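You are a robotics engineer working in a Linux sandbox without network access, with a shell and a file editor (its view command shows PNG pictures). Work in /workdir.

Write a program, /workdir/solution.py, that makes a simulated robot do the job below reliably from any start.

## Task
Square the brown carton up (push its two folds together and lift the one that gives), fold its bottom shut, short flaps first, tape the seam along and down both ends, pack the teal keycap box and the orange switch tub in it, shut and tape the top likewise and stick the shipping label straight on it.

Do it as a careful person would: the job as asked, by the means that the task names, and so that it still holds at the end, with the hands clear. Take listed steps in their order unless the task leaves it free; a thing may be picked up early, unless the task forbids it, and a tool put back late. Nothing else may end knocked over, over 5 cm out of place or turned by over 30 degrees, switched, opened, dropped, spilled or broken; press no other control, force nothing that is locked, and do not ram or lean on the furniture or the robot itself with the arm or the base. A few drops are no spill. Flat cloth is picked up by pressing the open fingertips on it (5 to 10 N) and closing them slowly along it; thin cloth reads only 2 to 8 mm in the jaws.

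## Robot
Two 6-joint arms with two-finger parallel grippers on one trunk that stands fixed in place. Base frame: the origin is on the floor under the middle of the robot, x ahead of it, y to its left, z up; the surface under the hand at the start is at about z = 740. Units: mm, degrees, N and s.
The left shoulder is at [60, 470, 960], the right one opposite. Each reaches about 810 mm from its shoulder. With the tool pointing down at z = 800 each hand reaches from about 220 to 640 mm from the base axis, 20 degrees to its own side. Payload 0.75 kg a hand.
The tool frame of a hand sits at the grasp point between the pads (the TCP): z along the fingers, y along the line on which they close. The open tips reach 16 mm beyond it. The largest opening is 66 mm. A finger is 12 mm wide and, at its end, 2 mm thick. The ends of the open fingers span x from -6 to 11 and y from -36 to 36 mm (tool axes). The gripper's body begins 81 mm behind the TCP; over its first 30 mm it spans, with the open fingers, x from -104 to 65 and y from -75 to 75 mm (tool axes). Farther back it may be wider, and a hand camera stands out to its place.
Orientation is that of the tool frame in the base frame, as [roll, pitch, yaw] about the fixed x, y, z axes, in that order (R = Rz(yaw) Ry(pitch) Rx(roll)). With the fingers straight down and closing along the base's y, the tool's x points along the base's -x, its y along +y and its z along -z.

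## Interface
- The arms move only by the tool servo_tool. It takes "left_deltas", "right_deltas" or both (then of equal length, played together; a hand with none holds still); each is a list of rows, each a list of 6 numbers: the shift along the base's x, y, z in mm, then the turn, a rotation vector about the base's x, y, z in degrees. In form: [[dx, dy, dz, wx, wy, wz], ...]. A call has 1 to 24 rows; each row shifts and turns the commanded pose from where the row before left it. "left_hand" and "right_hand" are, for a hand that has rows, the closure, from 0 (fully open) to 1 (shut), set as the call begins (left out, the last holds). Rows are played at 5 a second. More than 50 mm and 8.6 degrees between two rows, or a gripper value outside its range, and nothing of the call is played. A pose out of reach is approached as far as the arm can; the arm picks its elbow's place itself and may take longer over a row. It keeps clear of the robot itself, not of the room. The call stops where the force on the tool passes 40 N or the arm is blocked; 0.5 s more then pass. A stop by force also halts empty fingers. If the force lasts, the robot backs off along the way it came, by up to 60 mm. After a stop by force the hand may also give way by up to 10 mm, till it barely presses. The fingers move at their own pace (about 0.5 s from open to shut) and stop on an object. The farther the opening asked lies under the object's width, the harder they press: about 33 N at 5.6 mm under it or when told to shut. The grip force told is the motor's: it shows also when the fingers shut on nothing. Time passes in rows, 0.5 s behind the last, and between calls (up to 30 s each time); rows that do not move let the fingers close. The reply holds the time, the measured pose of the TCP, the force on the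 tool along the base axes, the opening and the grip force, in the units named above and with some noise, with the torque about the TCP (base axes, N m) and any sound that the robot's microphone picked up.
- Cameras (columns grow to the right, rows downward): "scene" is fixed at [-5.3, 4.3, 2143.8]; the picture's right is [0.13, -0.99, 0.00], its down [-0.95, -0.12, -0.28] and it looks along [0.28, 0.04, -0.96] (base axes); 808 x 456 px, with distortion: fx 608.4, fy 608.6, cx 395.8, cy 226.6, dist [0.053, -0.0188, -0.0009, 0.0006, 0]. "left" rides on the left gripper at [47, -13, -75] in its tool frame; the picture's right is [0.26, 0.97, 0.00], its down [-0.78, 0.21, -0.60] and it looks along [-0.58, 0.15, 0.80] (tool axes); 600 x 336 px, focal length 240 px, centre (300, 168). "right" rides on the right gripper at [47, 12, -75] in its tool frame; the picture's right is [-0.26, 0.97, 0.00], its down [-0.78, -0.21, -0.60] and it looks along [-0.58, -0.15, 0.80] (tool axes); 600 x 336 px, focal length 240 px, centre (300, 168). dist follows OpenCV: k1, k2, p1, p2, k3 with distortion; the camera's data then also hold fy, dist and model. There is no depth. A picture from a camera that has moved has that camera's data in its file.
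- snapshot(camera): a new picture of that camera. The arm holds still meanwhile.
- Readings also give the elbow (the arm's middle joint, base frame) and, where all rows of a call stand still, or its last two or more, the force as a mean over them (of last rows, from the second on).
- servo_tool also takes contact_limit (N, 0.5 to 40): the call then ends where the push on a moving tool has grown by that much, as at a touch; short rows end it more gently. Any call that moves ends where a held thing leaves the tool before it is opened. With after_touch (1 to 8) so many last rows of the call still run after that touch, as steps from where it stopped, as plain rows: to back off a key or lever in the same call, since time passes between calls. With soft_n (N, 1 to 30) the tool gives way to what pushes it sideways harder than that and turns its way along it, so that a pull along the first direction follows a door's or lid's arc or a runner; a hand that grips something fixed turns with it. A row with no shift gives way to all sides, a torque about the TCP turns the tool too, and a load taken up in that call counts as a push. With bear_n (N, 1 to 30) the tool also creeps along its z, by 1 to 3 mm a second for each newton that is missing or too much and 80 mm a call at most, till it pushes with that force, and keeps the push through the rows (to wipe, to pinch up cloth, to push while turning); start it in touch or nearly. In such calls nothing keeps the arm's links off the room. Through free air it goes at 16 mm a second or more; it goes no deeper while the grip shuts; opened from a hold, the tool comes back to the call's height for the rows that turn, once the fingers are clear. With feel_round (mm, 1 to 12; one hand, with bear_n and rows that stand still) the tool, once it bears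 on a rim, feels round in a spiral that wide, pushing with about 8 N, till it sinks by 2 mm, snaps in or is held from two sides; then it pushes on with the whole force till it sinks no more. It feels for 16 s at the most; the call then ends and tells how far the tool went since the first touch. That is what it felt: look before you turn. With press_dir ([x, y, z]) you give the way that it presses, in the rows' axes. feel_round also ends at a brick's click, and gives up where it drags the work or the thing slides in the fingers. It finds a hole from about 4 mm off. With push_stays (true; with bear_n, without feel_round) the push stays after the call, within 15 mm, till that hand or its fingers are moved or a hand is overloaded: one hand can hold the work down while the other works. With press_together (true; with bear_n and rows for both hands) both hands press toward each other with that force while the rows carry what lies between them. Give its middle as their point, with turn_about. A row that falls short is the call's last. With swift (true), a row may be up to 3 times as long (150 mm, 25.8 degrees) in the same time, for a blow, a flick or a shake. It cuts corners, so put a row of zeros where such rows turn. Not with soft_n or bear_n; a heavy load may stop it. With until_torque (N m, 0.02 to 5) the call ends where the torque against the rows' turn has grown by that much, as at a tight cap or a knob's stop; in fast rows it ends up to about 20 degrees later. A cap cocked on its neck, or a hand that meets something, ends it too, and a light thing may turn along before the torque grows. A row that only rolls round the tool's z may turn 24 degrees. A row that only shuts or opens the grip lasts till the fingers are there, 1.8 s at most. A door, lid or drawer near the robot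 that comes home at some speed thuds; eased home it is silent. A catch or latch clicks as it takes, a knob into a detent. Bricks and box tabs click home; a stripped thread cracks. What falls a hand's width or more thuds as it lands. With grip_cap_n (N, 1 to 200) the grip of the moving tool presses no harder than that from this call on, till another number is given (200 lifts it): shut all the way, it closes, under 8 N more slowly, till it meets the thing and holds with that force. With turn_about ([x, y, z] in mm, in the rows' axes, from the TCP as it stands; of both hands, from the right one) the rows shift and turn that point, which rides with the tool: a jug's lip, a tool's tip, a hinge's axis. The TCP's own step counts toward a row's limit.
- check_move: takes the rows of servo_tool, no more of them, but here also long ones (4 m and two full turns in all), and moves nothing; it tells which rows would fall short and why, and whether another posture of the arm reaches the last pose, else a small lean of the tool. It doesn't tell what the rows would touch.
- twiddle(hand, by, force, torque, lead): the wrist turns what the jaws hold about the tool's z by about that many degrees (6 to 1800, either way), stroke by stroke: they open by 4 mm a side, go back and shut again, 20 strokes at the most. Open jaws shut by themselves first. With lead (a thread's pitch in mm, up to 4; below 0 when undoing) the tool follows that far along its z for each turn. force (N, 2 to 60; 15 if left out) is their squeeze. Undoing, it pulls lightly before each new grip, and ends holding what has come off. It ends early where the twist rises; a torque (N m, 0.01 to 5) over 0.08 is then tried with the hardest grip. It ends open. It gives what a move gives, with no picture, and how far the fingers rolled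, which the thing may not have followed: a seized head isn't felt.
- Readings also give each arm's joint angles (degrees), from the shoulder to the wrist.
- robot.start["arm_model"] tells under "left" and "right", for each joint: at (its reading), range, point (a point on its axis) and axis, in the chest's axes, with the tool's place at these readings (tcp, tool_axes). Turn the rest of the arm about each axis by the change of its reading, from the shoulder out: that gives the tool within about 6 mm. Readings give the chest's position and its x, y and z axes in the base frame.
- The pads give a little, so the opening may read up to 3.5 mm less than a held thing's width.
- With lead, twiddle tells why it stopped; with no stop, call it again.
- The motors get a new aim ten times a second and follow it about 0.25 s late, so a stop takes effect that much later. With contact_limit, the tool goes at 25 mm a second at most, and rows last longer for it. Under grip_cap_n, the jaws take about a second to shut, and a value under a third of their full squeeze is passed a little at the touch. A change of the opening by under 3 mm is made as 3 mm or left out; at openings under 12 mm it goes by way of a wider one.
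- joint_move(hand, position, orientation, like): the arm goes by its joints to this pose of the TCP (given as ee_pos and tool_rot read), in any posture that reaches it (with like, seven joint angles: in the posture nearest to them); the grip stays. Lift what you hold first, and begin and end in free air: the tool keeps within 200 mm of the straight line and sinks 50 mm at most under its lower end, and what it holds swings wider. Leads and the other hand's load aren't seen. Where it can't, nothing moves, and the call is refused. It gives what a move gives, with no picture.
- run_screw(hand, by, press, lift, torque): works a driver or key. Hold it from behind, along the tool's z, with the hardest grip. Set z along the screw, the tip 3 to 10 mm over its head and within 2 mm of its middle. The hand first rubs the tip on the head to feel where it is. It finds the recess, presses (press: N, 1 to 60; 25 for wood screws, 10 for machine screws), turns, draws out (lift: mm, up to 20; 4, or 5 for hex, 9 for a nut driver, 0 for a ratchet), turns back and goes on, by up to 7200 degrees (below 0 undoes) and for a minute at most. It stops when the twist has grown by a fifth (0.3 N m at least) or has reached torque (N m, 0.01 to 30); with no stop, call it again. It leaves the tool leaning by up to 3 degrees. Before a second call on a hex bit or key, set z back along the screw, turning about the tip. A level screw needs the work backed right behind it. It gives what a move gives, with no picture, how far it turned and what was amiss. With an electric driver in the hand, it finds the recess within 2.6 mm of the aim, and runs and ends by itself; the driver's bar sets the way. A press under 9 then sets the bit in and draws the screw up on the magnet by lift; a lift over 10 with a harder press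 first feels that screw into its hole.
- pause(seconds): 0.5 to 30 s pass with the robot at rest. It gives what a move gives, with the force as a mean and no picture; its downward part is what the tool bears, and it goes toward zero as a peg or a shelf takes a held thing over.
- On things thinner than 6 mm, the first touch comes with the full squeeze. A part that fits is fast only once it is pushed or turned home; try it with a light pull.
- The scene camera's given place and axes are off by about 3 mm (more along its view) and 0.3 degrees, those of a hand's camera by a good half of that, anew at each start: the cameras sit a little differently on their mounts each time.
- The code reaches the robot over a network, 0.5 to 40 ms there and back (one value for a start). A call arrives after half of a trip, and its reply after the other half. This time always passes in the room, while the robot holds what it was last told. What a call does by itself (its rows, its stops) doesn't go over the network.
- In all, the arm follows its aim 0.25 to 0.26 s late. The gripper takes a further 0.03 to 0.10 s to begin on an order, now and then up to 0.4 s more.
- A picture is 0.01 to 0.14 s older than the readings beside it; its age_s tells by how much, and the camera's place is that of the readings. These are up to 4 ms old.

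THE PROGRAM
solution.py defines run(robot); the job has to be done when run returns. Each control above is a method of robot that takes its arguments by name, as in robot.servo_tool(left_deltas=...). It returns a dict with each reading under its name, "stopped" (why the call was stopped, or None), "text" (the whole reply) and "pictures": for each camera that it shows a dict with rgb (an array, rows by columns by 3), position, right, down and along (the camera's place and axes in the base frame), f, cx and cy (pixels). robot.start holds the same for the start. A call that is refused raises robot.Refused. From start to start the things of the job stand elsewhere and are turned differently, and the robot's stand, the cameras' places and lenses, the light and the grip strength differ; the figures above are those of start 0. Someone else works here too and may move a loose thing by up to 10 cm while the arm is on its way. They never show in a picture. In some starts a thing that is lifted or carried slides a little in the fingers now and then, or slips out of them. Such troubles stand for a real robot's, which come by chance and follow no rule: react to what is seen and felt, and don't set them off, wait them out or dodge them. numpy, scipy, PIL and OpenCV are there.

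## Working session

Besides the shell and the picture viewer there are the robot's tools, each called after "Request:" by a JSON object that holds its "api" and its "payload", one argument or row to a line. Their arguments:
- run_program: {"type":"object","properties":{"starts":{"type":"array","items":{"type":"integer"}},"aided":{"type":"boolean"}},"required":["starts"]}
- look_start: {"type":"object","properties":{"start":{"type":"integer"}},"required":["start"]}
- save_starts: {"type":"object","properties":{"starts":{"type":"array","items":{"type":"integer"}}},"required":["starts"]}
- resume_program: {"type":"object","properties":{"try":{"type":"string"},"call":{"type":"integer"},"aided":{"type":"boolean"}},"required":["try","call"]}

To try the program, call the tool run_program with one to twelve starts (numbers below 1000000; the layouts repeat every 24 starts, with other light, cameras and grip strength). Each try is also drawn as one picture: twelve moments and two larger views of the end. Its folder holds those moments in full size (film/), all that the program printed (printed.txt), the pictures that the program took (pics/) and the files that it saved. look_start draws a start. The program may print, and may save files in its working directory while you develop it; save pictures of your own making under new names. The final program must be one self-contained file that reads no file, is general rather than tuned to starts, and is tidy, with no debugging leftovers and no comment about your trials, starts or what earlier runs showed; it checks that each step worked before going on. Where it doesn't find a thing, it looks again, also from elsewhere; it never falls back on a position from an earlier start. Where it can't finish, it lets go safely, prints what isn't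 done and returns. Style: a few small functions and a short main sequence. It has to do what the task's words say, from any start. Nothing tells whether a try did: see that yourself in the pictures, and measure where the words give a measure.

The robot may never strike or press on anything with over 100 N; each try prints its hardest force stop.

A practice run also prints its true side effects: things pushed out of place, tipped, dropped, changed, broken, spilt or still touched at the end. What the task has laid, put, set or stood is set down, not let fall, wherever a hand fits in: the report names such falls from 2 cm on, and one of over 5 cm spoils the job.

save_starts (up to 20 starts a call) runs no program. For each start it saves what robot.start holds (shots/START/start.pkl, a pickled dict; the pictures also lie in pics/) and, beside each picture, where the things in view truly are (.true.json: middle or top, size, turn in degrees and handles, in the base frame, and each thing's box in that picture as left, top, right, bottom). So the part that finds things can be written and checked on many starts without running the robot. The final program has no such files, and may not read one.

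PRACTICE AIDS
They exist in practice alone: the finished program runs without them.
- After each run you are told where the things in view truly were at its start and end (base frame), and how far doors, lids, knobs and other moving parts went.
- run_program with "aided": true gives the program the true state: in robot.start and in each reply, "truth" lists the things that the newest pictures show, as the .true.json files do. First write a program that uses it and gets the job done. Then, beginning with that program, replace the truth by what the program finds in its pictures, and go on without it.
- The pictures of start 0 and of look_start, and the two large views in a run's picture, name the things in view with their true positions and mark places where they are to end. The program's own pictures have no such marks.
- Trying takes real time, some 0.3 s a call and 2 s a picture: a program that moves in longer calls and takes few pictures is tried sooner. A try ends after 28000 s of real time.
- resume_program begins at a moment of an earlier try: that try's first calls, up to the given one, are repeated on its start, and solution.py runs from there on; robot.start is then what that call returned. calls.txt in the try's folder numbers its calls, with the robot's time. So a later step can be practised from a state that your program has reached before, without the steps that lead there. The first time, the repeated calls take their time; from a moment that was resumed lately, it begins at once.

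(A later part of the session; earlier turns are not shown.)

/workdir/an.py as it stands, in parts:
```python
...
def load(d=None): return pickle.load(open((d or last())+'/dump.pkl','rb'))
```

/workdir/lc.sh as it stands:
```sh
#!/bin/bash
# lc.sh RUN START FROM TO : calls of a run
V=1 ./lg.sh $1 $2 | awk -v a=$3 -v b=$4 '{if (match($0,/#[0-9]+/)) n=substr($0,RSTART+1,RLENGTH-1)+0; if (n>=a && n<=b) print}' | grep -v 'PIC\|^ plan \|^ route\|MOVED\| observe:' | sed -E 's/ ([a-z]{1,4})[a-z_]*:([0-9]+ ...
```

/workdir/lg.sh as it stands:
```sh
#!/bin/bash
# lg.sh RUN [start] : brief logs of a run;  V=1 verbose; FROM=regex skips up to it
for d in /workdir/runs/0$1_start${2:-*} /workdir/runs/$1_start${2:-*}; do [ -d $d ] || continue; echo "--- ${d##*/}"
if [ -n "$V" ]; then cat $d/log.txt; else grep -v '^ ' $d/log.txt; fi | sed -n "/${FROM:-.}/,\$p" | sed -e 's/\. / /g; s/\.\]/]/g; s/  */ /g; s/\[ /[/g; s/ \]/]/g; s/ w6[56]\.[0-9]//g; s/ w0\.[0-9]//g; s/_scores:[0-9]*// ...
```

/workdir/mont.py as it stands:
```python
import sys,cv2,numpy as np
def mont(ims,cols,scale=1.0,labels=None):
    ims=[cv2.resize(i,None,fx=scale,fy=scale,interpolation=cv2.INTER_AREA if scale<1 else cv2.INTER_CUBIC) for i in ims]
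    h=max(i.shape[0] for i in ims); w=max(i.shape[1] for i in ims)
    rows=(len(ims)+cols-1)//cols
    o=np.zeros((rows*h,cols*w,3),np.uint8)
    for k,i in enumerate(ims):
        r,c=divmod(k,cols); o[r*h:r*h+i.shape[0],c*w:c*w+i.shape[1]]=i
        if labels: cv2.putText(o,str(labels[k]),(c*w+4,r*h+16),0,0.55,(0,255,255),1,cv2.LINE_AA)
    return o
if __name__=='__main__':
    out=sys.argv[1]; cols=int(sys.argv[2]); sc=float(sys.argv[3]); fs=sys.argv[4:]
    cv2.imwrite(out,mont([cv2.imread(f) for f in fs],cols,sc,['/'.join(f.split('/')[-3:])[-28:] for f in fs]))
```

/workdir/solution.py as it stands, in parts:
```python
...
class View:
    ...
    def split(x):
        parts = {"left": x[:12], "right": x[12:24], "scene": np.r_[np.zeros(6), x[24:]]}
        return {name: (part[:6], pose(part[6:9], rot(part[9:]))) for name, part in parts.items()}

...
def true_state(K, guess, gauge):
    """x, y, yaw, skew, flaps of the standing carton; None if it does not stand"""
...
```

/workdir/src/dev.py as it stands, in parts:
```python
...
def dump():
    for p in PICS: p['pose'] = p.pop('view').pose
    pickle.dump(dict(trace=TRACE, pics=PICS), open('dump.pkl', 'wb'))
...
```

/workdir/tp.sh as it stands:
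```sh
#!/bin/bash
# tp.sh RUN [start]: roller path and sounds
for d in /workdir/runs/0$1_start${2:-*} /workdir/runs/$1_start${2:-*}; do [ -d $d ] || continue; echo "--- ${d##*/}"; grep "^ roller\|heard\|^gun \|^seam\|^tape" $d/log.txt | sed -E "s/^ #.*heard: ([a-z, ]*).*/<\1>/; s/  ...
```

```bash
cd /workdir; cat s2/z_dev.py; ./lg.sh 79 4 | tail -50
```

```text
import pickle, os, glob, inspect, time, traceback
np.set_printoptions(suppress=True, linewidth=250, precision=1)
START = int(os.getcwd().split('start')[-1]) if 'start' in os.getcwd() else -1
class D: last = {}; said = (); calls = 0; truth = None; known = {}; t = 0; pics = []; gauge = np.eye(4); pairs = []; extra = {}; rows = []
def log(*a):
    with open('log.txt', 'a') as f: print(*a, file=f)
SKIP = ('let_spring', 'pick_best', 'site_scores', 'better_site', 'vantage', 'approach', 'ask', 'play', 'follow', 'move', 'grip', 'wait', 'settle', 'travel', 'best_of', 'best_poses', 'best_axes', 'views_from', 'persist', '__init__', 'lead', 'plan', 'jump', 'g', 'push_along')
def where():
    f = inspect.currentframe().f_back.f_back
    while f.f_code.co_name in SKIP or f.f_code.co_name.startswith('<'): f = f.f_back
    return '%s:%d' % (f.f_code.co_name, f.f_lineno)
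def tstate():
    T = {t['name']: t for t in D.truth or []}
    return ' '.join(''.join(w[0] for w in n.split()[2:]) + '=%d' % t['now'] for n, t in sorted(T.items()) if 'now' in t and abs(t['now']) > 3)
def note(rig, r, args):
    arms = [a for a in rig.arms if a.name + '_deltas' in args or args.get('hand') == a.name]
    s = ' #%d %s ' % (D.calls, where())
    for a in arms: s += '%s%s e%s F%s w%.1f ' % (a.name[0], np.int32(origin(a.pose)), np.int32(np.rint(difference(a.target, a.pose)[:3])), np.int32(r[a.name + '_ft_force']), a.opening)
    for t in D.truth or []:
        if rig.left.weight and t['name'] == 'blue tape gun': s += 'slip%s ' % np.int32(np.rint(true_slip(rig, t)[0]))
    for t in D.truth or []:
        n = t['name']
        if 'centre' in t and n.split()[-1] in ('box', 'tub', 'gun', 'carton', 'feeder', 'wall'):
            if n in D.last and norm(np.subtract(t['centre'], D.last[n][0])) > 30 and abs(t['centre'][2] - D.last[n][0][2]) < 3 and not any(len(a.held) for a in rig.arms if norm(origin(a.pose) - t['centre']) < 120) and where().split(':')[0] not in ('slide_flat', 'swivel', 'stand_up', 'take_between', 'push_folds') and n not in D.said:
                log('MOVED', n, D.last[n], t['centre'], '#%d' % D.calls, where(), [np.int32(origin(a.pose) - D.last[n][0]) for a in rig.arms]) if D.calls - D.last[n][1] < 4 and (not n.endswith('wall') or n.split()[-2] == 'back') else 0
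            D.last[n] = t['centre'], D.calls
    extra = [l for l in r['text'].split('\n') if not l.startswith(('left', 'right', 'chest', 't:', 'truth', 'stops so far', 'stopped in row'))]
    log(s, ('STOP ' + r['stopped'][:120]) if r['stopped'] else '', extra or '', tstate())
def keep(rig, v):
    D.pics.append(dict(cam=v.name, rgb=cv2.imencode('.jpg', v.rgb, [cv2.IMWRITE_JPEG_QUALITY, 97, cv2.IMWRITE_JPEG_SAMPLING_FACTOR, cv2.IMWRITE_JPEG_SAMPLING_FACTOR_444])[1], pose=v.pose, focal=v.focal, centre=v.centre, dist=v.dist, where=where(),
        q={a.name: a.q + a.offsets for a in rig.arms}, opening={a.name: a.opening for a in rig.arms}, truth=D.truth, call=D.calls, gauge=D.gauge, carton=rig.carton and (rig.carton.top, rig.carton.state()), view=v if len(D.pics) < 19 else None))
    log(' #%d PIC %d %s' % (D.calls, len(D.pics) - 1, v.name))
def plan_note(arm, scores): log(' ' * int(scores.max() > 3) + 'plan', where(), arm.name[0], round(scores.max()))
def route_note(arm, way, margin):
    if margin < 0 or len(way) > 1: log(' ' * int(margin >= 0) + 'route', where(), arm.name[0], len(way), round(margin))
def site_note(rig, sites, score, cost, needs, but):
    i = score.argmax(); log('site', where(), origin(sites[i])[:2], round(yaw_of(sites[i])), 'margins', [round(margins(rig, a, sites[i] @ c, but=but, **d).max()) for a, c, d in needs], 'score', round(score[i]), 'here', round(score[0]))
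def trouble_note(step, trouble): log('TROUBLE', step.__name__, str(trouble)[:95], '#%d' % D.calls, [(f.name, f.lineno) for f in traceback.extract_tb(trouble.__traceback__) if f.name not in SKIP][-2:])
def true_place(T, name):
    if name == FLAT: t = T['brown carton inside']; return level(*t['top'][:2], t['yaw']) @ pose((75, 40, 0))
    t = T[{KEYCAPS: 'teal keycap box', TUB: 'orange switch tub', GUN: 'blue tape gun', LABEL: 'shipping label'}[name]]
    return level(*t['centre'][:2], t['yaw'] + 90 * (name == LABEL))
def find_note(rig, name, match, guess, found, quality):
    s = 'find %s m%.2f q%.2f %s %d' % (name, match, quality, np.int32(origin(found)[:2]), yaw_of(found))
    try:
        T = true_place(D.known, name); E = inverse(D.gauge @ T) @ found
        s += ' err %s %.1f' % (origin(E)[:2], 0 if name == TUB else wrap(yaw_of(E), 180 if name == KEYCAPS else 360))
        if len(D.pairs) < 5:
            D.pairs.append((origin(T), origin(found)))
            if len(D.pairs) == 5:
                a, b = np.array(D.pairs).transpose(1, 0, 2)
                p = least_squares(lambda p: (apply(level(*p, 0), a) - b).ravel(), [0, 0, 0], loss='soft_l1', f_scale=2); D.gauge = level(*p.x, 0); s += ' gauge %s res %s' % (p.x, norm(p.fun.reshape(-1, 3)))
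    except KeyError: pass
    log(s)
def true_state(K, guess, gauge):
    """x, y, yaw, skew, flaps of the standing carton; None if it does not stand"""
    c = {}
    for n, t in K.items():
        w = n.split()
        if n == 'brown carton':
            if abs(t['tilt'] - 90) > 12 or abs(t['foot_top_z'][1] - t['foot_top_z'][0] - 95) > 20: return None
            c['front'] = t['centre']
        elif n.endswith('wall'): c[w[2]] = t['centre']
        elif n.endswith('flap'): c.setdefault(w[2], t['pivot'])
    if len(c) < 3: return None
    c = {n: apply(gauge, p)[:2] for n, p in c.items()}
    for a, b, e, f in (('left', 'right', 'front', 'back'), ('right', 'left', 'front', 'back'), ('front', 'back', 'left', 'right'), ('back', 'front', 'left', 'right')):
        if a not in c: c[a] = c[e] + c[f] - c[b]
    yaw = guess + wrap(bearing(*(c['left'] - c['right'])) - guess, 180); mid = sum(c.values()) / 4
    skew = -wrap(bearing(*(c['front'] - c['back'])) - yaw - 90, 180); frame = level(*mid, yaw); flaps = np.full(4, np.nan)
    for n, t in K.items():
        if n.endswith('flap') and t['pivot'][2] > 825:
            p = apply(inverse(frame), apply(gauge, t['pivot'])); flaps[round(bearing(p[0] / 107, p[1] / 77) / 90) % 4] = t['now']
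    return np.r_[mid, yaw, skew, flaps]
def carton_note(old, c, quality, n):
    s = 'carton #%d P%d q%.2f %s' % (D.calls, len(D.pics) - n, quality, np.int32(np.rint(c.state())))
    t = true_state({t['name']: t for p in D.pics[-n:] for t in p['truth'] or []}, yaw_of(old.frame), D.gauge)
    D.pics[-1]['fit'] = c.state(), quality, t
    good = t is not None and quality > .235 and not (np.abs(t - c.state()) > (4, 4, 2.5, 5, 12, 8, 12, 8)).any()
    log(' ' * int(good and 0) + s, '' if t is None or good else 'true %s' % np.round(t))
    if isinstance(c, LyingCarton):
        K = {t['name']: t for p in D.pics[-3:] for t in p['truth'] or []}
        if 'brown carton back wall' in K: log('lying err', (apply(c.panels(*c.state())[RIGHT], (0, 0, -47)) - apply(D.gauge, K['brown carton back wall']['centre'])).round(), K['brown carton back wall']['now'] - 90)
def true_slip(rig, t):
    c, h = apply(D.gauge, [t['centre'], t['handles'][0]]); T = rig.left.pose
    G = lambda p: shifted(GUN_GRASP, (p[1], 0, p[2])) @ pose((0, 0, 0), rot_y(p[0]))
    r = least_squares(lambda p: np.r_[(apply(T @ inverse(G(p)), [(0, 0, 29), (-93, -17, 29)]) - [c, h]).ravel(), p[1] * .1, p[2] * .1], [0, 0, 0])
    return r.x, G(r.x)
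def gun_note(rig, grasp, quality):
    s = 'gun q%.2f %s' % (quality, difference(GUN_GRASP, grasp))
    if 'blue tape gun' in D.known: x, G = true_slip(rig, D.known['blue tape gun']); s += ' true %s roller err %s' % (x, apply(G @ inverse(grasp), ROLLER) - ROLLER)
    log(s)
def tape_note(rig, grasp, want):
    T = inverse(rig.carton.frame) @ rig.left.pose @ inverse(grasp); log(' roller', want, apply(T, ROLLER).round(), round(bearing(-T[2, 0], -T[0, 0])))
class Counting:
    def __init__(s, robot): s._r = robot; s.start = robot.start; s.Refused = robot.Refused; D.truth = robot.start.get('truth'); D.known = {t['name']: t for t in D.truth or []}
    def __getattr__(s, name):
        def g(**kw):
            D.calls += 1; r = getattr(s._r, name)(**kw); D.truth = r.get('truth', D.truth); D.t = r.get('t', D.t)
            D.known.update({t['name']: t for t in r.get('truth', [])})
            return r
        return g
def stage(rig, name, **extra):
    rig.wait(); log('== STAGE', name, 'call', D.calls, 't', round(D.t), 'cpu', round(time.process_time()))
    r = {k: v for k, v in rig.__dict__.items() if k not in ('robot', 'left', 'right', 'arms', 'carton')}
    pickle.dump(dict(name=name, step=D.step, call=D.calls, rig=r, arms=[a.__dict__ for a in rig.arms], carton=rig.carton and (rig.carton.top, rig.carton.state()), kind=type(rig.carton).__name__, known=D.known, gauge=D.gauge, extra=extra), open('state_%.2f.pkl' % D.t, 'wb'))
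def restore(rig, d):
    rig.__dict__.update(d['rig'])
    for a, v in zip(rig.arms, d['arms']): a.__dict__.update(v)
    if d['carton']: top, p = d['carton']; rig.carton = globals()[d.get('kind', 'Carton')](level(*p[:3]), top, p[3], p[4:])
    D.known, D.gauge, D.calls, D.extra, D.pairs, D.step = d['known'], d['gauge'], d['call'], d['extra'], [0] * 5, d['step']
def run(robot):
    robot = Counting(robot); D.step = -1
    if robot.start['t'] > 0:
        robot.start = {**robot.start, 'pictures': pickle.load(open('/workdir/shots/0/start.pkl', 'rb'))['pictures']}
    rig = Rig(robot)
    if robot.start['t'] > 0:
        f = min(sorted(glob.glob('/workdir/runs/*_start%d/state_*.pkl' % START))[::-1], key=lambda f: round(abs(float(f[:-4].split('_')[-1]) - robot.start['t']), 1))
        log('resumed', f, robot.start['t']); restore(rig, pickle.load(open(f, 'rb')))
    try:
        if 'experiment' in globals(): experiment(rig)
        else:
            for D.step in range(D.step + 1, LAST):
                persist(rig, STEPS[D.step], tries=TRIES); stage(rig, STEPS[D.step].__name__)
    except Failed as e: trouble_note(run, e); View(rig); View(rig, rig.left); View(rig, rig.right)
    except Exception: log('CRASH', traceback.format_exc())
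    finally:
        for p in D.pics:
            v = p.pop('view'); p['pose'] = v.pose if v else p['pose']
        pickle.dump(dict(pics=D.pics), open('dump.pkl', 'wb'))
LAST = len(STEPS); TRIES = 4
site taping [406 5] 23 [16, 16, 20, 16, 11, 20] score -1 here -44
carton #334 P57 q0.35 [404 9 24 4 79 0 87 20] 
site taping [403.8 9.4] 24 [17, 16, 20, 16, 10, 20] score -1 here -1
plan start_long_flaps:1581 l 0
MOVED brown carton ([358.0, 90.0, 861.0], 352) [335.0, 120.0, 861.0] #353 start_long_flaps:1586 [array([79, -88, 92], dtype=int32), array([-83, -164, 110], dtype=int32)]
MOVED brown carton back wall ([418.0, -52.0, 861.0], 352) [406.0, -16.0, 861.0] #353 start_long_flaps:1586 [array([19, 53, 92], dtype=int32), array([-143, -22, 110], dtype=int32)]
carton #365 P60 q0.33 [366 71 31 4 82 -1 88 23] 
site taping [406 5] 23 [16, 16, 20, 16, 11, 20] score -1 here -33
carton #377 P63 q0.34 [404 9 24 4 83 -1 86 24] 
site taping [404.2 8.5] 24 [17, 16, 20, 16, 10, 20] score -1 here -1
carton #405 P66 q0.35 [398 21 26 5 87 -1 87 45] 
site taping [397.8 20.8] 26 [16, 12, 20, 17, 5, 20] score -1 here -1
carton #427 P69 q0.34 [398 25 26 4 86 48 85 53] 
== fold_flaps call 428 t 755 cpu 161
site taping [398.2 24.7] 26 [16, 12, 20, 17, 7, 20] score -1 here -1
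find tape gun m0.62 q0.39 [511 539] 11 err [0.1 2.3] 0.3
gun q0.44 [-2.5 1.9 -4.4 0.4 -7.6 0.7] true [7.7 -2.8 -2.5] roller err [-0.8 -4.1 2.6]
seam [0 1.5 -1.1] 0.33 height 1
TROUBLE tape_seam the tape does not catch on the carton #487 [('tape_seam', 1889), ('run_tape', 1839)]
carton #497 P79 q0.34 [386 9 25 5 86 53 85 53] 
site taping [406 5] 23 [16, 16, 20, 16, 11, 20] score -1 here -11
find tape gun m0.59 q0.38 [513 544] 15 err [0.3 2.3] -0.1
gun q0.44 [-0.8 2 -1.8 0.2 -3.9 0.6] true [4.4 -1.3 0.4] roller err [-1 -3.8 3.8]
seam [0 1.7 -0.4] 0.36 height 1
TROUBLE tape_seam the tape does not catch on the carton #559 [('tape_seam', 1889), ('run_tape', 1839)]
carton #569 P89 q0.34 [380 -1 25 4 86 53 86 54] 
site taping [406 5] 23 [16, 16, 20, 16, 11, 20] score -1 here -17
carton #581 P92 q0.35 [391 25 31 4 86 54 85 54] 
site taping [406 5] 23 [16, 16, 20, 16, 11, 20] score -1 here -1005
carton #593 P95 q0.35 [391 30 32 5 87 53 86 54] 
site taping [406 5] 23 [16, 16, 20, 16, 11, 20] score -1 here -1005
carton #605 P98 q0.35 [390 32 30 5 87 53 87 55] 
site taping [406 5] 23 [16, 16, 20, 16, 11, 20] score -1 here -14
find tape gun m0.57 q0.38 [517 548] 17 err [1.6 0.8] -0.1
gun q0.43 [-0.2 1.6 -2.8 0.9 -3.9 0.6] true [3.7 -1.1 0.3] roller err [-1.3 -3.5 3]
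seam [0 -0.3 -0.2] 0.33 height 1
TROUBLE tape_seam the tape does not catch on the carton #664 [('tape_seam', 1889), ('run_tape', 1839)]
carton #674 P108 q0.33 [381 16 30 6 87 52 87 53] 
site taping [406 5] 23 [16, 16, 20, 16, 11, 20] score -1 here -21
carton #686 P111 q0.35 [389 28 31 5 87 52 87 54] 
site taping [406 5] 23 [16, 16, 20, 16, 11, 20] score -1 here -1007
carton #698 P114 q0.35 [388 26 30 4 86 54 84 54] 
site taping [406 5] 23 [16, 16, 20, 16, 11, 20] score -1 here -17
carton #710 P117 q0.36 [392 29 32 5 87 53 86 55] 
site taping [406 5] 23 [16, 16, 20, 16, 11, 20] score -1 here -1004
carton #722 P120 q0.35 [390 28 32 5 87 54 86 54] 
site taping [406 5] 23 [16, 16, 20, 16, 11, 20] score -1 here -1005
carton #734 P123 q0.35 [398 13 31 4 86 53 86 55] 
TROUBLE tape_seam the carton does not go where it is to be taped #734 [('tape_seam', 1882), ('swivel', 1653)]
TROUBLE run the carton does not go where it is to be taped #738 [('tape_seam', 1882), ('swivel', 1653)]
```

```bash
cd /workdir; cat s2/c_plan.py; ./lg.sh 79 8 | tail -8; ls runs/079_start8 | head -20; tail -5 runs/079_start8/calls.txt; tail -5 runs/079_start8/printed.txt
```

```text
# ---------------------------------------------------------------- keeping clear

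TIP = vec(2.5, 0, 16)


def block(T, low, high):
    """An obstacle: the box between two corners in the frame T."""
    return T @ pose(np.add(low, high) / 2), np.abs(np.subtract(high, low)) / 2


def bar(a, b, radius):
    return block(pose(a, aim(b - a, (0.1, 1, 0.2))), (-radius, -radius, -radius), (radius, radius, norm(b - a) + radius))


def hand_blocks(T, opening=0):
    wide = opening / 2 + 22
    return [block(T, (-20, -wide, -73), (20, wide, 0)), block(T, (-22, -77, -97), (22, 77, -71)),
            block(T, (0, -28, -97), (65, 28, -68)), block(T, (-124, -26, -145), (0, 26, -92)),
            block(T, (-42, -42, -230), (42, 42, -97))]


def arm_blocks(arm):
    elbow, wrist, T = chain(arm.side, arm.q + arm.offsets)
    held = [block(T, sphere[:3] - sphere[3], sphere[:3] + sphere[3]) for sphere in arm.held]
    return [bar(shoulder(arm.side), elbow, 50), bar(elbow, wrist, 40)] + hand_blocks(T, arm.opening) + held


def hand_spheres(arm, opening):
    """Spheres (x, y, z, radius) that cover the hand, but for its fingertips."""
    finger = [(7, 4, -6, 6), (11, 9, -24, 10), (16, 13, -44, 13), (10, 13, -62, 14)]
    spheres = [(i * x, j * (y + opening / 2), z, r) for x, y, z, r in finger for i in (1, -1) for j in (1, -1)]
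    spheres += [(x, y, -84, 15) for x in (-9, 9) for y in (-62, -31, 0, 31, 62)]
    spheres += [(30, -13 * arm.side, -85, 10), (51, -13 * arm.side, -82, 14), (-50, 0, -124, 14), (-80, 0, -122, 24),
                (-102, 0, -112, 24), (-12, 0, -120, 36), (0, 0, -160, 42), (0, 0, -200, 42)]
    return np.array(spheres, float)


def distances(points, blocks):
    """How far each point is from the nearest block."""
    least = np.full(points.shape[:-1], 999.0)
    for T, half in blocks:
        x, y, z = np.moveaxis(np.abs((points - origin(T)) @ T[:3, :3]) - half, -1, 0)
        outside = np.sqrt(np.maximum(x, 0) ** 2 + np.maximum(y, 0) ** 2 + np.maximum(z, 0) ** 2)
        least = np.minimum(least, outside + np.minimum(np.maximum(np.maximum(x, y), z), 0))
    return least


def gaps(arm, q, spheres, blocks, weights=1.0):
    """The least gap that postures leave between the blocks and the forearm or some spheres on the hand."""
    elbow, wrist, T = chain(arm.side, q)
    forearm = distances(np.linspace(wrist, elbow, 6), blocks).min(0) - 35
    return np.minimum(forearm, ((distances(apply(T, spheres[:, :3]), blocks) - spheres[:, 3]) * weights).min(-1))


def surroundings(rig, but=()):
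    """The furniture and the things on the table, without the carton."""
    things = [block(T, *box) for name, T in rig.places.items() if name not in but for box in THINGS[name].boxes]
    return rig.furniture + things


def margins(rig, arm, choices, obstacles=(), opening=0, but=(), flipped=False, held=()):
    """For lists of tool poses, how clear each keeps of the joints' ends and of the obstacles, less some for strain.

    obstacles holds a list of further blocks for each of the first poses of a list."""
    q, spheres = joints(arm.side, choices, flipped), np.r_[hand_spheres(arm, opening), np.reshape(held, (-1, 4))]
    weights = np.ones(len(spheres))
    weights[:16] = 90 / (16 - spheres[:16, 2])  # a small gap will do near the fingertips
    score = np.minimum(3 * room(q).min(-1) - 12, 20)
    reached = (room(q).min(-1) > 1.5) & (np.abs(np.diff(q, axis=-2)) < 120).all((-1, -2))
    for i, near in itertools.zip_longest(range(choices.shape[-3]), obstacles, fillvalue=[]):
        score[reached] = np.minimum(score[reached], gaps(arm, q[reached, i], spheres, surroundings(rig, but) + near, weights))
    return np.where(reached, score - np.abs(np.abs(q[..., 3:]) - vec(0, 60, 0)).max(-2).sum(-1) / 60, -999)


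def pick_best(arm, scores):
    plan_note(arm, scores)  # DEV
    if scores.max() < -40:
        raise Failed(f"the {arm.name} hand cannot get to where it is needed")
    return scores.argmax()


def best_of(rig, arm, choices, *details, cost=0.0):
    """The number of the list of tool poses with the best margin."""
    return pick_best(arm, margins(rig, arm, np.asarray(choices), *details) - cost)


def best_poses(rig, arm, choices, *details, **more):
    return choices[best_of(rig, arm, choices, *details, **more)]


def tip_at(point, axes, tip=TIP):
    return pose(point - axes @ tip, axes)


def leaning(*tilts):
    """Tool axes that lean every way and are rolled every way."""
    tilt, way, spin = combinations(tilts, range(0, 360, 15), range(0, 360, 30))
    return rot_z(way) @ rot_y(180 - tilt) @ rot_z(spin)


def best_axes(rig, arm, poses_for, obstacles, tilts):
    """The best way to lean the shut hand, for the list of poses that poses_for makes of tool axes."""
    axes = leaning(*tilts)
    return axes[best_of(rig, arm, np.stack(poses_for(axes), 1), obstacles)]


def route(rig, arm, goal, opening):
    """Postures on a short and clear way to a posture, and the gap by which that way is worse than its ends."""
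    blocks = surroundings(rig) + arm_blocks(rig.other(arm)) + (rig.carton.blocks() if rig.carton else [])
    spheres = np.r_[hand_spheres(arm, opening), arm.held, [(2, -opening / 2, 10, 7), (2, opening / 2, 10, 7)]]
    start, ends = arm.posture, forward(arm.side, np.array([arm.posture, goal]))
    wanted = min(20, gaps(arm, np.array([start, goal]), spheres, blocks).min() - 1)
    for count, lift, stray in ((1, 0, 0), (30, 120, 0), (60, 220, 12), (150, 280, 30)):
        chance = np.random.default_rng(count)
        lifted = arm.joints(shifted(ends, chance.uniform((-.3, -.3, 0), (.3, .3, 1), (count, 2, 3)) * lift))
        middle = lifted.mean(1) + chance.normal(0, stray, (count, 6)) * vec(1, 1, 1, .5, .5, .5)
        ways = np.stack(np.broadcast_arrays(start, lifted[:, 0], middle, lifted[:, 1], goal), 1)
        q = np.linspace(ways[:, :-1], ways[:, 1:], 9 if lift else 16)
        clear = gaps(arm, q, spheres, blocks)
        worst = np.where(room(q[..., 1:, :]).min((0, 2)) > 0, clear.min((0, 2)) - wanted, -99)
        cost = np.abs(np.diff(ways, axis=1))[..., :5].sum((1, 2)) / 20 + np.maximum(25 - clear, 0).mean((0, 2))
        best = (cost - 20 * np.minimum(worst, 0)).argmin()
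        if worst[best] >= 0:
            break
    return ways[best, 1:] if lift else [goal], min(worst[best], 0) + max(wanted - 4, 0)


def travel(rig, goals, opening=None):
    """Bring each arm in turn to its pose, round whatever is in the way, and set the fingers meanwhile."""
    waiting = list(goals)
    for _ in range(2 * len(goals)):
        arm = waiting.pop(0)
        width = opening[arm] if isinstance(opening, dict) else opening
        way, margin = route(rig, arm, arm.joints(goals[arm]), max(width or 0, arm.opening))
        route_note(arm, way, margin)  # DEV
        if margin < -6 or waiting and gaps(arm, way[-1], hand_spheres(arm, OPEN), arm_blocks(waiting[0])) < 10:
            waiting.append(arm)
            continue
        arm.trim = np.zeros(6)
        rig.follow({arm: list(forward(arm.side, np.array(way)))}, by_joints=True, step=40, turn=7.5,
                   grips=None if width is None else {arm: width})
        if arm.adrift:
            rig.jump(arm, arm.posture)
        if not waiting:
            return
    raise Failed(f"the {waiting[0].name} arm finds no clear way")
plan stand_up:1409 l 0
carton #203 P38 q0.31 [375 154 85 8 32 -3 2 -2] 
== stand_up call 204 t 336 cpu 43
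MOVED brown carton back wall ([450.0, 142.0, 861.0], 208) [451.0, 173.0, 861.0] #209 push_flaps:1531 [array([-99, 92, 76], dtype=int32), array([-49, -67, 97], dtype=int32)]
TROUBLE fold_flaps a flap is stuck #212 [('tuck_short_flaps', 1606), ('push_flaps', 1531)]
carton #220 P41 q0.31 [375 192 93 1 92 -4 3 -1] 
MOVED brown carton ([295.0, 199.0, 861.0], 224) [296.0, 229.0, 861.0] #225 push_flaps:1531 [array([73, 63, 64], dtype=int32), array([78, -85, 87], dtype=int32)]
TROUBLE fold_flaps a flap is stuck #228 [('tuck_short_flaps', 1606), ('push_flaps', 1531)]
calls.txt
film
film.png
log.txt
pics
printed.txt
solution.py
state_112.20.pkl
state_162.20.pkl
state_297.20.pkl
state_335.50.pkl
232 382.2 s servo_tool
233 383.3 s pause
234 383.3 s snapshot
235 383.3 s snapshot
236 383.4 s snapshot
a flap is stuck: trying again
a flap is stuck: trying again
```

```bash
cd /workdir; W=200 ./lc.sh 79 4 466 492; ./tp.sh 79 4; ./tp.sh 78
```

```text
 #466 run1832 l[234 -64 1041] e[-1 0 -2] F[1 -9 -8] w21.9 slip[8 -2 -2] bbf=90 bw=92 fbf=90 lbf=90 rbf=90
 #467 run1832 l[236 -64 1045] e[1 0 3] F[0 -1 -8] w21.9 slip[8 -2 -3] bbf=90 bw=92 fbf=90 lbf=90 rbf=90
 #468 run1835 l[251 -57 1046] e[5 1 4] F[-1 -10 -7] w22.6 slip[8 -3 -3] bbf=90 bw=92 fbf=90 lbf=90 rbf=90
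 roller (-118, -42, -6) [-109 -2 -37] -7
 #469 run1835 l[258 -57 1046] e[10 4 3] F[-2 7 -2] w23.1 slip[9 -3 -2] bbf=90 bw=92 fbf=90 lbf=90 rbf=90
 roller (-118, -42, -6) [-102 -1 -37] -8
 #470 run1835 l[255 -53 1043] e[10 4 1] F[0 -10 -6] w23.1 slip[9 -3 -3] bbf=90 bw=92 fbf=90 lbf=90 rbf=90
 roller (-118, -42, -6) [-101 -2 -39] -8
 #471 run1835 l[259 -60 1046] e[9 3 3] F[-3 6 -2] w23.2 slip[9 -2 -2] bbf=90 bw=92 fbf=90 lbf=90 rbf=90
 roller (-118, -42, -6) [-102 -1 -37] -8
 #472 run1835 l[253 -51 1043] e[9 3 1] F[0 -10 -7] w23.0 slip[9 -2 -3] bbf=90 bw=92 fbf=90 lbf=90 rbf=90
 roller (-118, -42, -6) [-102 -2 -39] -8
 #473 with1044 l[254 -51 1116] e[1 0 3] F[-1 -1 -8] w21.9 slip[11 -5 -3] bbf=90 bw=92 fbf=90 lbf=90 rbf=90
 #474 with1043 r[448 45 926] e[0 0 1] F[1 1 19] w64.3 slip[11 -6 -3] bbf=90 bw=92 fbf=90 lbf=90 rbf=90
 #475 with1044 r[427 15 985] e[-1 -1 -1] F[7 10 0] slip[12 -5 -3] bbf=69 bw=92 fbf=70 lbf=89 rbf=89
 #476 park663 r[278 -571 1004] e[1 0 -1] F[4 -2 2] slip[11 -5 -3] bbf=67 bw=92 fbf=68 lbf=89 rbf=89
 #477 put1747 l[472 277 1318] e[0 -1 -3] F[-5 3 -7] w21.9 slip[12 -5 -3] 
 #478 put1748 l[472 276 1203] e[0 -1 -118] F[-4 2 -8] w21.9 slip[12 -5 -3] bbf=53 fbf=53 lbf=88 rbf=89
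 #479 put1749 l[458 282 1310] e[1 -2 -4] F[-3 1 -10] w21.9 slip[12 -5 -3] 
 #480 put1751 l[422 362 1177] e[-58 -153 414] F[0 0 0] w21.9 slip[12 -6 -3] fbf=53 lbf=88
 #481 put1751 l[435 385 1011] e[-45 -130 248] F[0 0 0] w21.9 slip[14 -6 -3] bbf=53 fbf=53 lbf=88 rbf=89
 #482 put1751 l[457 400 904] e[-23 -116 140] F[-6 -4 1] w21.9 slip[5 -4 -2] bbf=53 fbf=53 lbf=88 rbf=89
 #483 put1751 l[464 448 860] e[-16 -68 96] F[-9 -2 0] w21.9 slip[4 -3 -2] fbf=53 lbf=88
 #484 put1751 l[475 493 802] e[-6 -22 38] F[0 1 0] w21.9 slip[2 -4 -2] 
 #485 put1751 l[480 516 765] e[0 1 1] F[0 0 1] w21.9 slip[1 -4 -2] 
 #486 put1755 l[480 516 764] e[0 1 1] F[-1 0 1] w49.9 
 #487 put1756 l[480 517 863] e[0 1 0] F[0 0 -3] w49.9 
TROUBLE tape_seam the tape does not catch on the carton #487 [('tape_seam', 1889), ('run_tape', 1839)]
 #488 with1043 l[481 518 864] e[1 2 1] F[3 1 -3] 
 #489 with1044 l[480 518 934] e[0 2 0] F[0 0 -4] 
 #490 with1043 r[274 -571 1003] e[-3 0 -3] F[2 0 0] 
 #491 with1044 r[269 -568 1070] e[-1 0 -3] F[0 0 -3] 
 #492 view1001 l[370 195 1156] e[0 1 0] F[1 0 -3] bbf=53 bw=92 fbf=53 lbf=88 rbf=89
--- 079_start4

gun q0.44 [-2.5 1.9 -4.4 0.4 -7.6 0.7] true [7.7 -2.8 -2.5] roller err [-0.8 -4.1 2.6] seam [0 1.5 -1.1] 0.33 height 1 (-140,20,-6)[-141 1 16] (-130,-42,-6)[-132 1 -46] (-118,-42,-6)[-109 -2 -37] (-118,-42,-6)[-102 -1 -37] (-118,-42,-6)[-101 -2 -39] (-118,-42,-6)[-102 -1 -37] (-118,-42,-6)[-102 -2 -39] 
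gun q0.44 [-0.8 2 -1.8 0.2 -3.9 0.6] true [4.4 -1.3 0.4] roller err [-1 -3.8 3.8] seam [0 1.7 -0.4] 0.36 height 1 (-140,20,-6)[-140 1 17] (-130,-42,-6)[-131 2 -45] (-118,-42,-6)[-109 -0 -40] (-118,-42,-6)[-104 -1 -38] (-118,-42,-6)[-102 -1 -40] (-118,-42,-6)[-102 0 -38] (-118,-42,-6)[-101 -0 -40] 
gun q0.43 [-0.2 1.6 -2.8 0.9 -3.9 0.6] true [3.7 -1.1 0.3] roller err [-1.3 -3.5 3 ] seam [0 -0.3 -0.2] 0.33 height 1 (-140,20,-6)[-141 1 17] (-130,-42,-6)[-131 1 -46] (-118,-42,-6)[-110 1 -44] (-118,-42,-6)[-105 0 -40] (-118,-42,-6)[-104 -0 -42] (-118,-42,-6)[-104 -1 -39] (-118,-42,-6)[-103 -1 -42] 
--- 078_start0

gun q0.41 [-2.5 2 -6.8 0.6 -0.8 0.7] true [-0.6 0.2 -1.6] roller err [2.5 -3.9 1.2] seam [0 -1.4 -0.7] 0.31 height -5 (-140,20,-6)[-138 1 16] (-130,-42,-6)[-129 2 -46] <r> (-118,-42,-6)[-112 2 -45] (-118,-20,-10)[-107 -2 -16] (-117,0,-16)[-103 -2 7] (-113,11,-20)[-102 -1 16] (-101,13,-22)[-97 2 14] <r> (-93,6,-21)[-99 -1 8] <r> (-65,9,-8)[-68 1 7] <r> (-20,10,2)[-24 2 7] <r,r> (40,10,4)[38 2 7] <r> (85,10,8)[83 2 7] <r> (100,10,22)[104 3 6] (115,8,42)[123 6 -1] (125,-4,57)[123 1 -4] <r> (124,-20,60)[122 -0 -18] (119,-20,60)[119 -1 -18] <r> (119,-50,58)[119 -1 -42] <r> (119,-50,42)[119 -0 -46] <snap> (119,-50,36)[121 1 -47] (119,-50,30)[122 1 -47] (150,-50,35)[149 1 -51] (160,90,10)[162 1 89]
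tape [0 0 0 0 0 0 0 0 0 41 43 38] [44 47 50 50 52 52 51 47 45 42 40] [19 31 32 32 31 30 33 39 0 0 0 0] seen [0 1.6 0.1] 
```

```bash
cd /workdir; W=200 ./lc.sh 79 4 338 358; cat sh.py
```

```text
 #338 lead1564 r[361 -81 1013] e[0 0 1] F[0 0 -4] w55.7 bbf=20 bw=92 lbf=75 lw=87 rbf=88 rw=87
 #339 lead1564 r[361 -81 1013] e[1 -1 1] F[-1 -7 0] w55.7 bbf=20 bw=92 lbf=75 lw=87 rbf=88 rw=87
 #340 lead1564 r[360 -80 1012] e[0 1 0] F[1 1 2] w55.7 bbf=20 bw=92 lbf=75 lw=87 rbf=88 rw=87
 #341 lead1565 l[449 47 930] e[2 3 1] F[8 -12 0] r[361 -79 937] e[0 1 0] F[0 2 1] w55.7 bbf=20 bw=92 lbf=76 lw=87 rbf=88 rw=87
 #342 lead1565 l[448 45 921] e[2 2 7] F[2 -1 3] r[362 -82 926] e[0 3 2] F[0 2 3] w55.5 bbf=20 bw=92 lbf=87 lw=87 rbf=90 rw=87
 #343 lead1567 r[365 -84 925] e[2 0 1] F[-2 -7 0] w55.5 bbf=20 bw=92 lbf=87 lw=87 rbf=91 rw=87
 #344 lead1568 r[364 -84 925] e[2 0 1] F[-1 -8 0] w2.6 bbf=21 bw=92 lbf=89 lw=87 rbf=88 rw=87
 #345 lead1571 r[363 -81 923] e[3 -2 3] F[-2 -7 2] w2.8 bbf=32 bw=92 lbf=89 lw=87 rbf=88 rw=87
 #346 lead1571 r[362 -79 921] e[1 0 1] F[0 -7 1] w2.9 bbf=40 bw=92 lbf=90 lw=87 rbf=88 rw=87
 #347 lead1572 l[445 45 1019] e[0 1 -1] F[-8 12 -4] bbf=40 bw=92 lbf=89 lw=87 rbf=88 rw=87
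plan star1581 l 0
 #348 star1582 l[447 -23 1028] e[0 2 -2] F[10 -14 4] bbf=40 bw=92 lbf=83 lw=87 rbf=88 rw=87
 #349 star1583 l[441 -14 971] e[-1 -2 5] F[8 -13 2] bbf=41 bw=92 lbf=83 lw=87 rbf=88 rw=87
 #350 star1584 r[361 -80 929] e[-1 5 3] F[0 9 -1] w37.6 bbf=34 bw=92 ftf=3 lbf=81 lw=87 rbf=88 rw=87
 #351 star1585 r[274 -75 970] e[-1 0 -2] F[0 0 -4] w37.7 bbf=34 bw=92 ftf=3 lbf=81 lw=87 rbf=88 rw=87
 #352 star1586 l[439 -9 971] e[-2 -2 9] F[6 -9 6] bbf=37 bw=92 ftf=3 lbf=82 lw=87 rbf=88 rw=87
 #353 star1586 l[437 1 953] e[0 3 0] F[5 -9 5] bbf=31 bw=92 lbf=80 lw=87 rbf=88 rw=87
 #354 star1586 l[435 4 943] e[0 1 1] F[6 -9 3] bbf=39 bw=92 lbf=82 lw=87 rbf=88 rw=87
 #355 star1586 l[435 5 938] e[1 -1 8] F[5 -7 8] bbf=44 bw=92 lbf=83 lw=87 rbf=88 rw=87
 #356 star1586 l[436 4 933] e[3 -3 14] F[2 -2 12] bbf=48 bw=92 lbf=84 lw=87 rbf=88 rw=87
 #357 star1587 bbf=49 bw=92 lbf=84 lw=87 rbf=88 rw=87
 #358 star1587 l[444 -16 1026] e[0 2 -1] F[-8 12 -4] bbf=24 bw=92 lbf=77 lw=87 rbf=88 rw=87
# sh.py RUN_START indices [cols scale] : montage of a run's pictures; env M=1 draws the carton known at the next picture; Z zooms the scene
import os
from off import *
a=sys.argv[1:]; n,s=a[0].split('_'); d='runs/%03d_start%s'%(int(n),s); P=pickle.load(open(d+'/dump.pkl','rb'))['pics']
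idx=eval('list(range(len(P)))[%s]'%a[1]) if ':' in a[1] else eval('[%s]'%a[1])
cols=int(a[2]) if len(a)>2 else 3; sc=float(a[3]) if len(a)>3 else .9; o=[]; rig=fake_rig()
for i,v in zip(idx,views_of(d,rig,idx)):
    dashes=None
    if os.environ.get('M'):
        nxt=next((p['carton'] for p in P[i+1:] if p['carton'] and p['call']>P[i]['call']+3),P[-1]['carton']); top,p=nxt
        dashes=Carton(level(*p[:3]),top).model(p[None])[0][0]
    im=draw(v,dashes,mask=False)
    if v.name=='scene':
        c=v.project(vec(400,60,860)); k=v.focal[0]/norm(origin(v.pose)-[400,60,860])*float(os.environ.get('Z',1.5))
        im=cv2.warpAffine(im,np.array([[k,0,c[0]-300*k],[0,k,c[1]-168*k]]),(600,336),flags=cv2.INTER_CUBIC|cv2.WARP_INVERSE_MAP)
    o.append(im)
cv2.imwrite('v/a.png',mont(o,cols,sc,['%d %s #%d'%(i%len(P),P[i]['cam'],P[i]['call']) for i in idx]))
```

```bash
cd /workdir; grep -n "def run_tape" -A42 s2_072/g_tape.py; grep -n "^UP_THE\|^ONTO\|^ALONG\|^DOWN\|^CUTT" s2_072/g_tape.py; ./tp.sh 76 | cut -c1-700; ./tp.sh 75 | cut -c1-500; ls runs | tail -30
```

```text
164:def run_tape(rig, grasp):
165-    """Lay tape up the near end, along the seam and down the far end, and cut it."""
166-    (left, right), carton = rig.arms, rig.carton
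167-
168-    def lead(stations, step=6, swerve=0):
169-        frame = rig.carton.frame @ pose((-121, 0, 0), rot_z(swerve)) @ pose((121, 0, 0))
170-        for x, z, lean, forward_push, upward_push in stations:
171-            rig.move({left: pushing(frame, gun_pose(x, z, lean) @ grasp, forward_push, 0, upward_push)}, step=step)
172-            tape_note(rig, grasp, (x, z, lean))  # DEV
173-
174-    held = hold_flaps(rig)
175-    lead([(-140, 20, -6, 0, 0), (-130, -42, -6, 0, 0)], step=15)
176-    if origin(left.pose)[2] > origin(left.target)[2] + 18:
177-        raise Failed("the tape gun does not get down beside the carton")
178-    rig.settle(left)
179-    rig.heard = ""
180-    for swerve in (0, 3, -3, 6, -6):
181-        lead([(-118, -42, -6, 4, 0)], swerve=swerve)
182-        if "rip" in rig.heard:
183-            break
184-    else:
185-        raise Failed("the tape does not catch on the carton")
186-    lead(UP_THE_NEAR_END, swerve=swerve)
187-    lead(ONTO_THE_TOP)
188-    rig.move({right: raised(held, 60)}, step=12)
189-    rig.move({right: shifted(held, 60 * UP - 170 * carton.frame[:3, 1])})
190-    lead(ALONG_THE_TOP, step=10)
191-    press(rig, right, [apply(carton.frame, (-50, -45, 0))], carton.blocks(range(4)) + arm_blocks(left), 10, (20, 30, 40, 45))
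192-    lead(DOWN_THE_FAR_END)
193-    rig.heard = ""
194-    lead(CUTTING)
195-    log('cut:', rig.heard)  # DEV
196-    lead([(150, -50, 35, 0, 0), (160, 90, 10, 0, 0)], step=10)
197-    rig.move({right: raised(right.pose, 60)})
198-
199-
200-def tape_seam(rig):
201-    if room(joints(1, rig.carton.frame @ STROKE @ GUN_GRASP, flipped=True)).min() < 11:
202-        swivel(rig)
203-    fold_long_flaps(rig)
204-    park(rig, rig.right)
205-    place, grasp = take_gun(rig), GUN_GRASP
206-    try:
14:UP_THE_NEAR_END = [(-117, -20, -10, 3.5, 3), (-117, 0, -15, 3, 3)]
15:ONTO_THE_TOP = [(-113, 11, -20, 2, 2), (-103, 15, -22, 1, 0), (-85, 12, -22, 1, -6)]
16:ALONG_THE_TOP = [(-40, 12, -15, 1, -10), (20, 12, 0, 1, -10), (80, 12, 0, 1, -10)]
17:DOWN_THE_FAR_END = [(100, 12, 15, 1, -8), (118, 13, 35, 1, -3), (130, 0, 55, 0, 0), (130, -42, 60, 0, 0),
19:CUTTING = [(119, -50, lean, -3, 0) for lean in (42, 36, 30)]
--- 076_start0

gun q0.42 [-2 1.6 -6.3 1 -0.7 0.6] true [-0.9 0.4 -0.8] roller err [2.3 -3.3 1.1] seam [0 -0.8 -1 ] 0.3 height -5 (-140,20,-6)[-139 1 17] (-130,-42,-6)[-128 2 -46] <r> (-118,-42,-6)[-116 2 -41] (-117,-20,-10)[-111 -4 -12] (-117,0,-15)[-105 -4 11] (-113,11,-20)[-103 -1 18] (-103,15,-22)[-101 -1 19] (-85,12,-22)[-87 2 10] <snap,r> <r> (-40,12,-15)[-43 1 9] <r,r> (20,12,0)[19 4 9] (80,12,0)[80 5 9] (100,12,15)[104 4 8] <snap> (118,13,35)[125 2 10] (130,0,55)[129 -1 2] (130,-42,60)[128 -2 -41] (120,-42,60)[120 -1 -40] (119,-50,58)[120 -1 -44] (119,-50,42)[120 -1 -45] (119,-50,36)[122 -1 -45] (119,-50,30)[123 -0 -44] (150,-50,35)[149 -0 -49] (160,90,10)[161 -1 92] 
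--- 075_start0

gun q0.42 [-2.3 4 -5.9 0.1 -4.3 -0.3] true [3.5 -0.1 -1 ] roller err [2.5 -3.2 2.4] seam [0 0.3 0.2] 0.31 height -3 (-140,20,-6)[-141 1 14] (-130,-42,-6)[-129 1 -46] <r> (-118,-42,-6)[-117 3 -44] (-117,-20,-10)[-112 0 -13] (-117,0,-15)[-106 -2 10] (-113,11,-20)[-101 -1 16] (-103,15,-22)[-99 1 14] <r> (-85,12,-22)[-85 1 11] <r,r> (-40,12,-15)[-41 -0 10] <r,r> (20,12,0)[19 1 10] <r,r> (80,12,0)[79 4 10] <r> (100,12,15)[104 3 9] (118,13,35)[123 2 8] (130,0,55)[127 0 3] (130,-42,60)[128 -0 -38] (120
--- 075_start2

gun q0.43 [3 5.3 -6.1 0.6 -0.1 -0.8] true [-0.2 2.5 -4.2] roller err [0.1 -2.8 1.3] seam [0 -1.6 -0 ] 0.36 height 1 (-140,20,-6)[-140 2 16] (-130,-42,-6)[-131 2 -46] <r> (-118,-42,-6)[-117 -0 -45] (-117,-20,-10)[-113 -3 -13] (-117,0,-15)[-107 -4 12] (-113,11,-20)[-103 -2 21] (-103,15,-22)[-101 -3 23] <r> (-85,12,-22)[-92 -1 13] <r,r> (-40,12,-15)[-43 -1 13] <r,r> (20,12,0)[20 2 13] <r,r> (80,12,0)[79 -1 13] <r> (100,12,15)[103 2 13] (118,13,35)[123 5 8] (130,0,55)[128 2 -1] (130,-42,60)[128 2 -4
--- 075_start3

gun q0.43 [-0.7 1.7 -5 -0.1 -0.6 0.4] true [0.3 -1.5 -1 ] roller err [-1 -3 3.1] seam [0 0.5 -1.2] 0.36 height 0 (-140,20,-6)[-141 1 14] (-130,-42,-6)[-132 2 -46] <r> (-118,-42,-6)[-116 -2 -41] <r> (-117,-20,-10)[-111 -5 -14] (-117,0,-15)[-105 -5 12] (-113,11,-20)[-97 -4 22] (-103,15,-22)[-95 -4 24] <r> (-85,12,-22)[-88 -2 14] <r> <r> (-40,12,-15)[-41 -1 12] <r,r> (20,12,0)[23 4 12] <r> (80,12,0)[82 2 12] <r> (100,12,15)[106 2 11] (118,13,35)[130 6 9] (130,0,55)[132 1 -1] (130,-42,60)[133 -0 -41
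--- 075_start4

--- 075_start5

--- 075_start6

070_start1
071_start0
071_start2
071_start3
071_start4
071_start5
071_start6
072_start0
072_start2
072_start3
072_start4
072_start5
072_start6
073_start0
074_start5
075_start0
075_start2
075_start3
075_start4
075_start5
075_start6
076_start0
077_start0
078_start0
079_start2
079_start3
079_start4
079_start5
079_start6
079_start8
```

```bash
cd /workdir; W=200 ./lc.sh 79 4 452 466; V=1 ./lg.sh 79 4 | grep "PIC 7[0-9]"; cat > ts.py <<'E'
# ts.py RUN_START pic indices : true carton state at pictures
from off import *
import solution as S
a=sys.argv[1:]; n,s=a[0].split('_'); d='runs/%03d_start%s'%(int(n),s); P=pickle.load(open(d+'/dump.pkl','rb'))['pics']
for i in eval('list(range(len(P)))[%s]'%a[1]):
    p=P[i]; K={t['name']:t for t in p['truth'] or []}
    t=S.true_state(K,p['carton'][1][2],p['gauge']) if p['carton'] else None
    print(i,p['cam'],p['call'],p['where'],'known',np.round(p['carton'][1]) if p['carton'] else '','true',None if t is None else np.round(t), K.get('brown carton',{}).get('tilt'), K.get('brown carton',{}).get('centre'))
E
python3 ts.py 79_4 69:82
```

```text
 #452 meas1778 r[151 -225 1165] e[1 1 -2] F[2 1 4] slip[8 -3 -3] bbf=53 bw=92 fbf=47 lbf=88 rbf=88 rw=87
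 #453 meas1778 slip[8 -3 -3] bbf=53 bw=92 fbf=47 lbf=88 rbf=88 rw=87
gun q0.44 [-2.5 1.9 -4.4 0.4 -7.6 0.7] true [7.7 -2.8 -2.5] roller err [-0.8 -4.1 2.6]
 #456 hold1794 r[449 46 999] e[0 1 0] F[-9 -13 -4] slip[8 -2 -3] bbf=53 bw=92 fbf=47 lbf=88 rbf=88 rw=87
 #457 hold1795 r[450 46 976] e[1 1 -4] F[10 14 1] slip[9 -2 -2] bbf=53 bw=92 fbf=47 lbf=88 rbf=88 rw=87
 #458 hold1796 r[447 46 982] e[-1 1 2] F[10 14 1] slip[9 -2 -2] bbf=53 bw=92 fbf=47 lbf=88 rbf=88 rw=87
 #459 hold1796 r[448 44 979] e[0 -1 -1] F[1 3 2] slip[9 -2 -2] bbf=53 bw=92 fbf=47 lbf=88 rbf=88 rw=87
 #460 hold1797 r[448 44 946] e[-1 -1 1] F[1 2 8] slip[9 -2 -2] bbf=67 bw=92 fbf=69 lbf=89 rbf=89 rw=87
 #461 hold1798 r[447 45 926] e[-1 -1 1] F[0 2 21] w55.3 slip[8 -2 -3] bbf=90 bw=92 fbf=90 lbf=90 rbf=90 rw=87
seam [0 1.5 -1.1] 0.33 height 1
 #463 run1830 l[227 -69 1101] e[0 0 -4] F[0 0 0] w21.9 slip[8 -3 -3] bbf=90 bw=92 fbf=90 lbf=90 rbf=90
 roller (-140, 20, -6) [-141 1 16] -6
 #464 run1830 l[234 -64 1039] e[-2 0 -4] F[0 0 0] w21.9 slip[8 -2 -2] bbf=90 bw=92 fbf=90 lbf=90 rbf=90
 roller (-130, -42, -6) [-132 1 -46] -6
 #465 run1832 l[238 -63 1042] e[2 0 0] F[0 -1 -8] w21.9 slip[8 -2 -2] bbf=90 bw=92 fbf=90 lbf=90 rbf=90
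 #466 run1832 l[234 -64 1041] e[-1 0 -2] F[1 -9 -8] w21.9 slip[8 -2 -2] bbf=90 bw=92 fbf=90 lbf=90 rbf=90
 #426 PIC 70 left
 #427 PIC 71 right
 #432 PIC 72 scene
 #433 PIC 73 left
 #449 PIC 74 scene
 #450 PIC 75 right
 #454 PIC 76 scene
 #455 PIC 77 right
 #462 PIC 78 right
 #495 PIC 79 scene
69 scene 425 views_of_carton:1001 known [398.  21.  26.   5.  88.  51.  88.  51.] true [397.  23.  25.   2.  89.  48.  89.  53.] 90 [360.0, 94.0, 861.0]
70 left 426 views_of_carton:1001 known [398.  21.  26.   5.  88.  51.  88.  51.] true [397.  23.  25.   2.  89.  48.  89.  53.] 90 [360.0, 94.0, 861.0]
71 right 427 views_of_carton:1001 known [398.  21.  26.   5.  88.  51.  88.  51.] true [397.  23.  25.   2.  89.  48.  89.  53.] 90 [360.0, 94.0, 861.0]
72 scene 432 grasp_gun:1724 known [398.  25.  26.   4.  86.  48.  85.  53.] true None 90 [360.0, 94.0, 861.0]
73 left 433 grasp_gun:1724 known [398.  25.  26.   4.  86.  48.  85.  53.] true None 90 [360.0, 94.0, 861.0]
74 scene 449 measure_gun:1778 known [398.  25.  26.   4.  86.  48.  85.  53.] true [397.  23.  25.   2.  89.  48.  89.  53.] 90 [360.0, 94.0, 861.0]
75 right 450 measure_gun:1778 known [398.  25.  26.   4.  86.  48.  85.  53.] true [397.  23.  25.   2.  89.  48.  89.  53.] 90 [360.0, 94.0, 861.0]
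76 scene 454 measure_gun:1778 known [398.  25.  26.   4.  86.  48.  85.  53.] true [397.  23.  25.   2.  89.  48.  89.  53.] 90 [360.0, 94.0, 861.0]
77 right 455 measure_gun:1778 known [398.  25.  26.   4.  86.  48.  85.  53.] true [397.  23.  25.   2.  89.  48.  89.  53.] 90 [360.0, 94.0, 861.0]
78 right 462 hold_flaps:1800 known [398.  25.  26.   4.  86.  48.  85.  53.] true [397.  24.  25.   2.  90.  90.  90.  90.] 90 [360.0, 95.0, 861.0]
79 scene 495 views_of_carton:1001 known [398.  25.  26.   4.  86.  48.  85.  53.] true [386.   9.  25.   2.  89.  53.  89.  53.] 90 [349.0, 79.0, 861.0]
80 left 496 views_of_carton:1001 known [398.  25.  26.   4.  86.  48.  85.  53.] true [386.   9.  25.   2.  89.  53.  89.  53.] 90 [349.0, 79.0, 861.0]
81 right 497 views_of_carton:1001 known [398.  25.  26.   4.  86.  48.  85.  53.] true [386.   9.  25.   2.  89.  53.  89.  53.] 90 [349.0, 79.0, 861.0]
```

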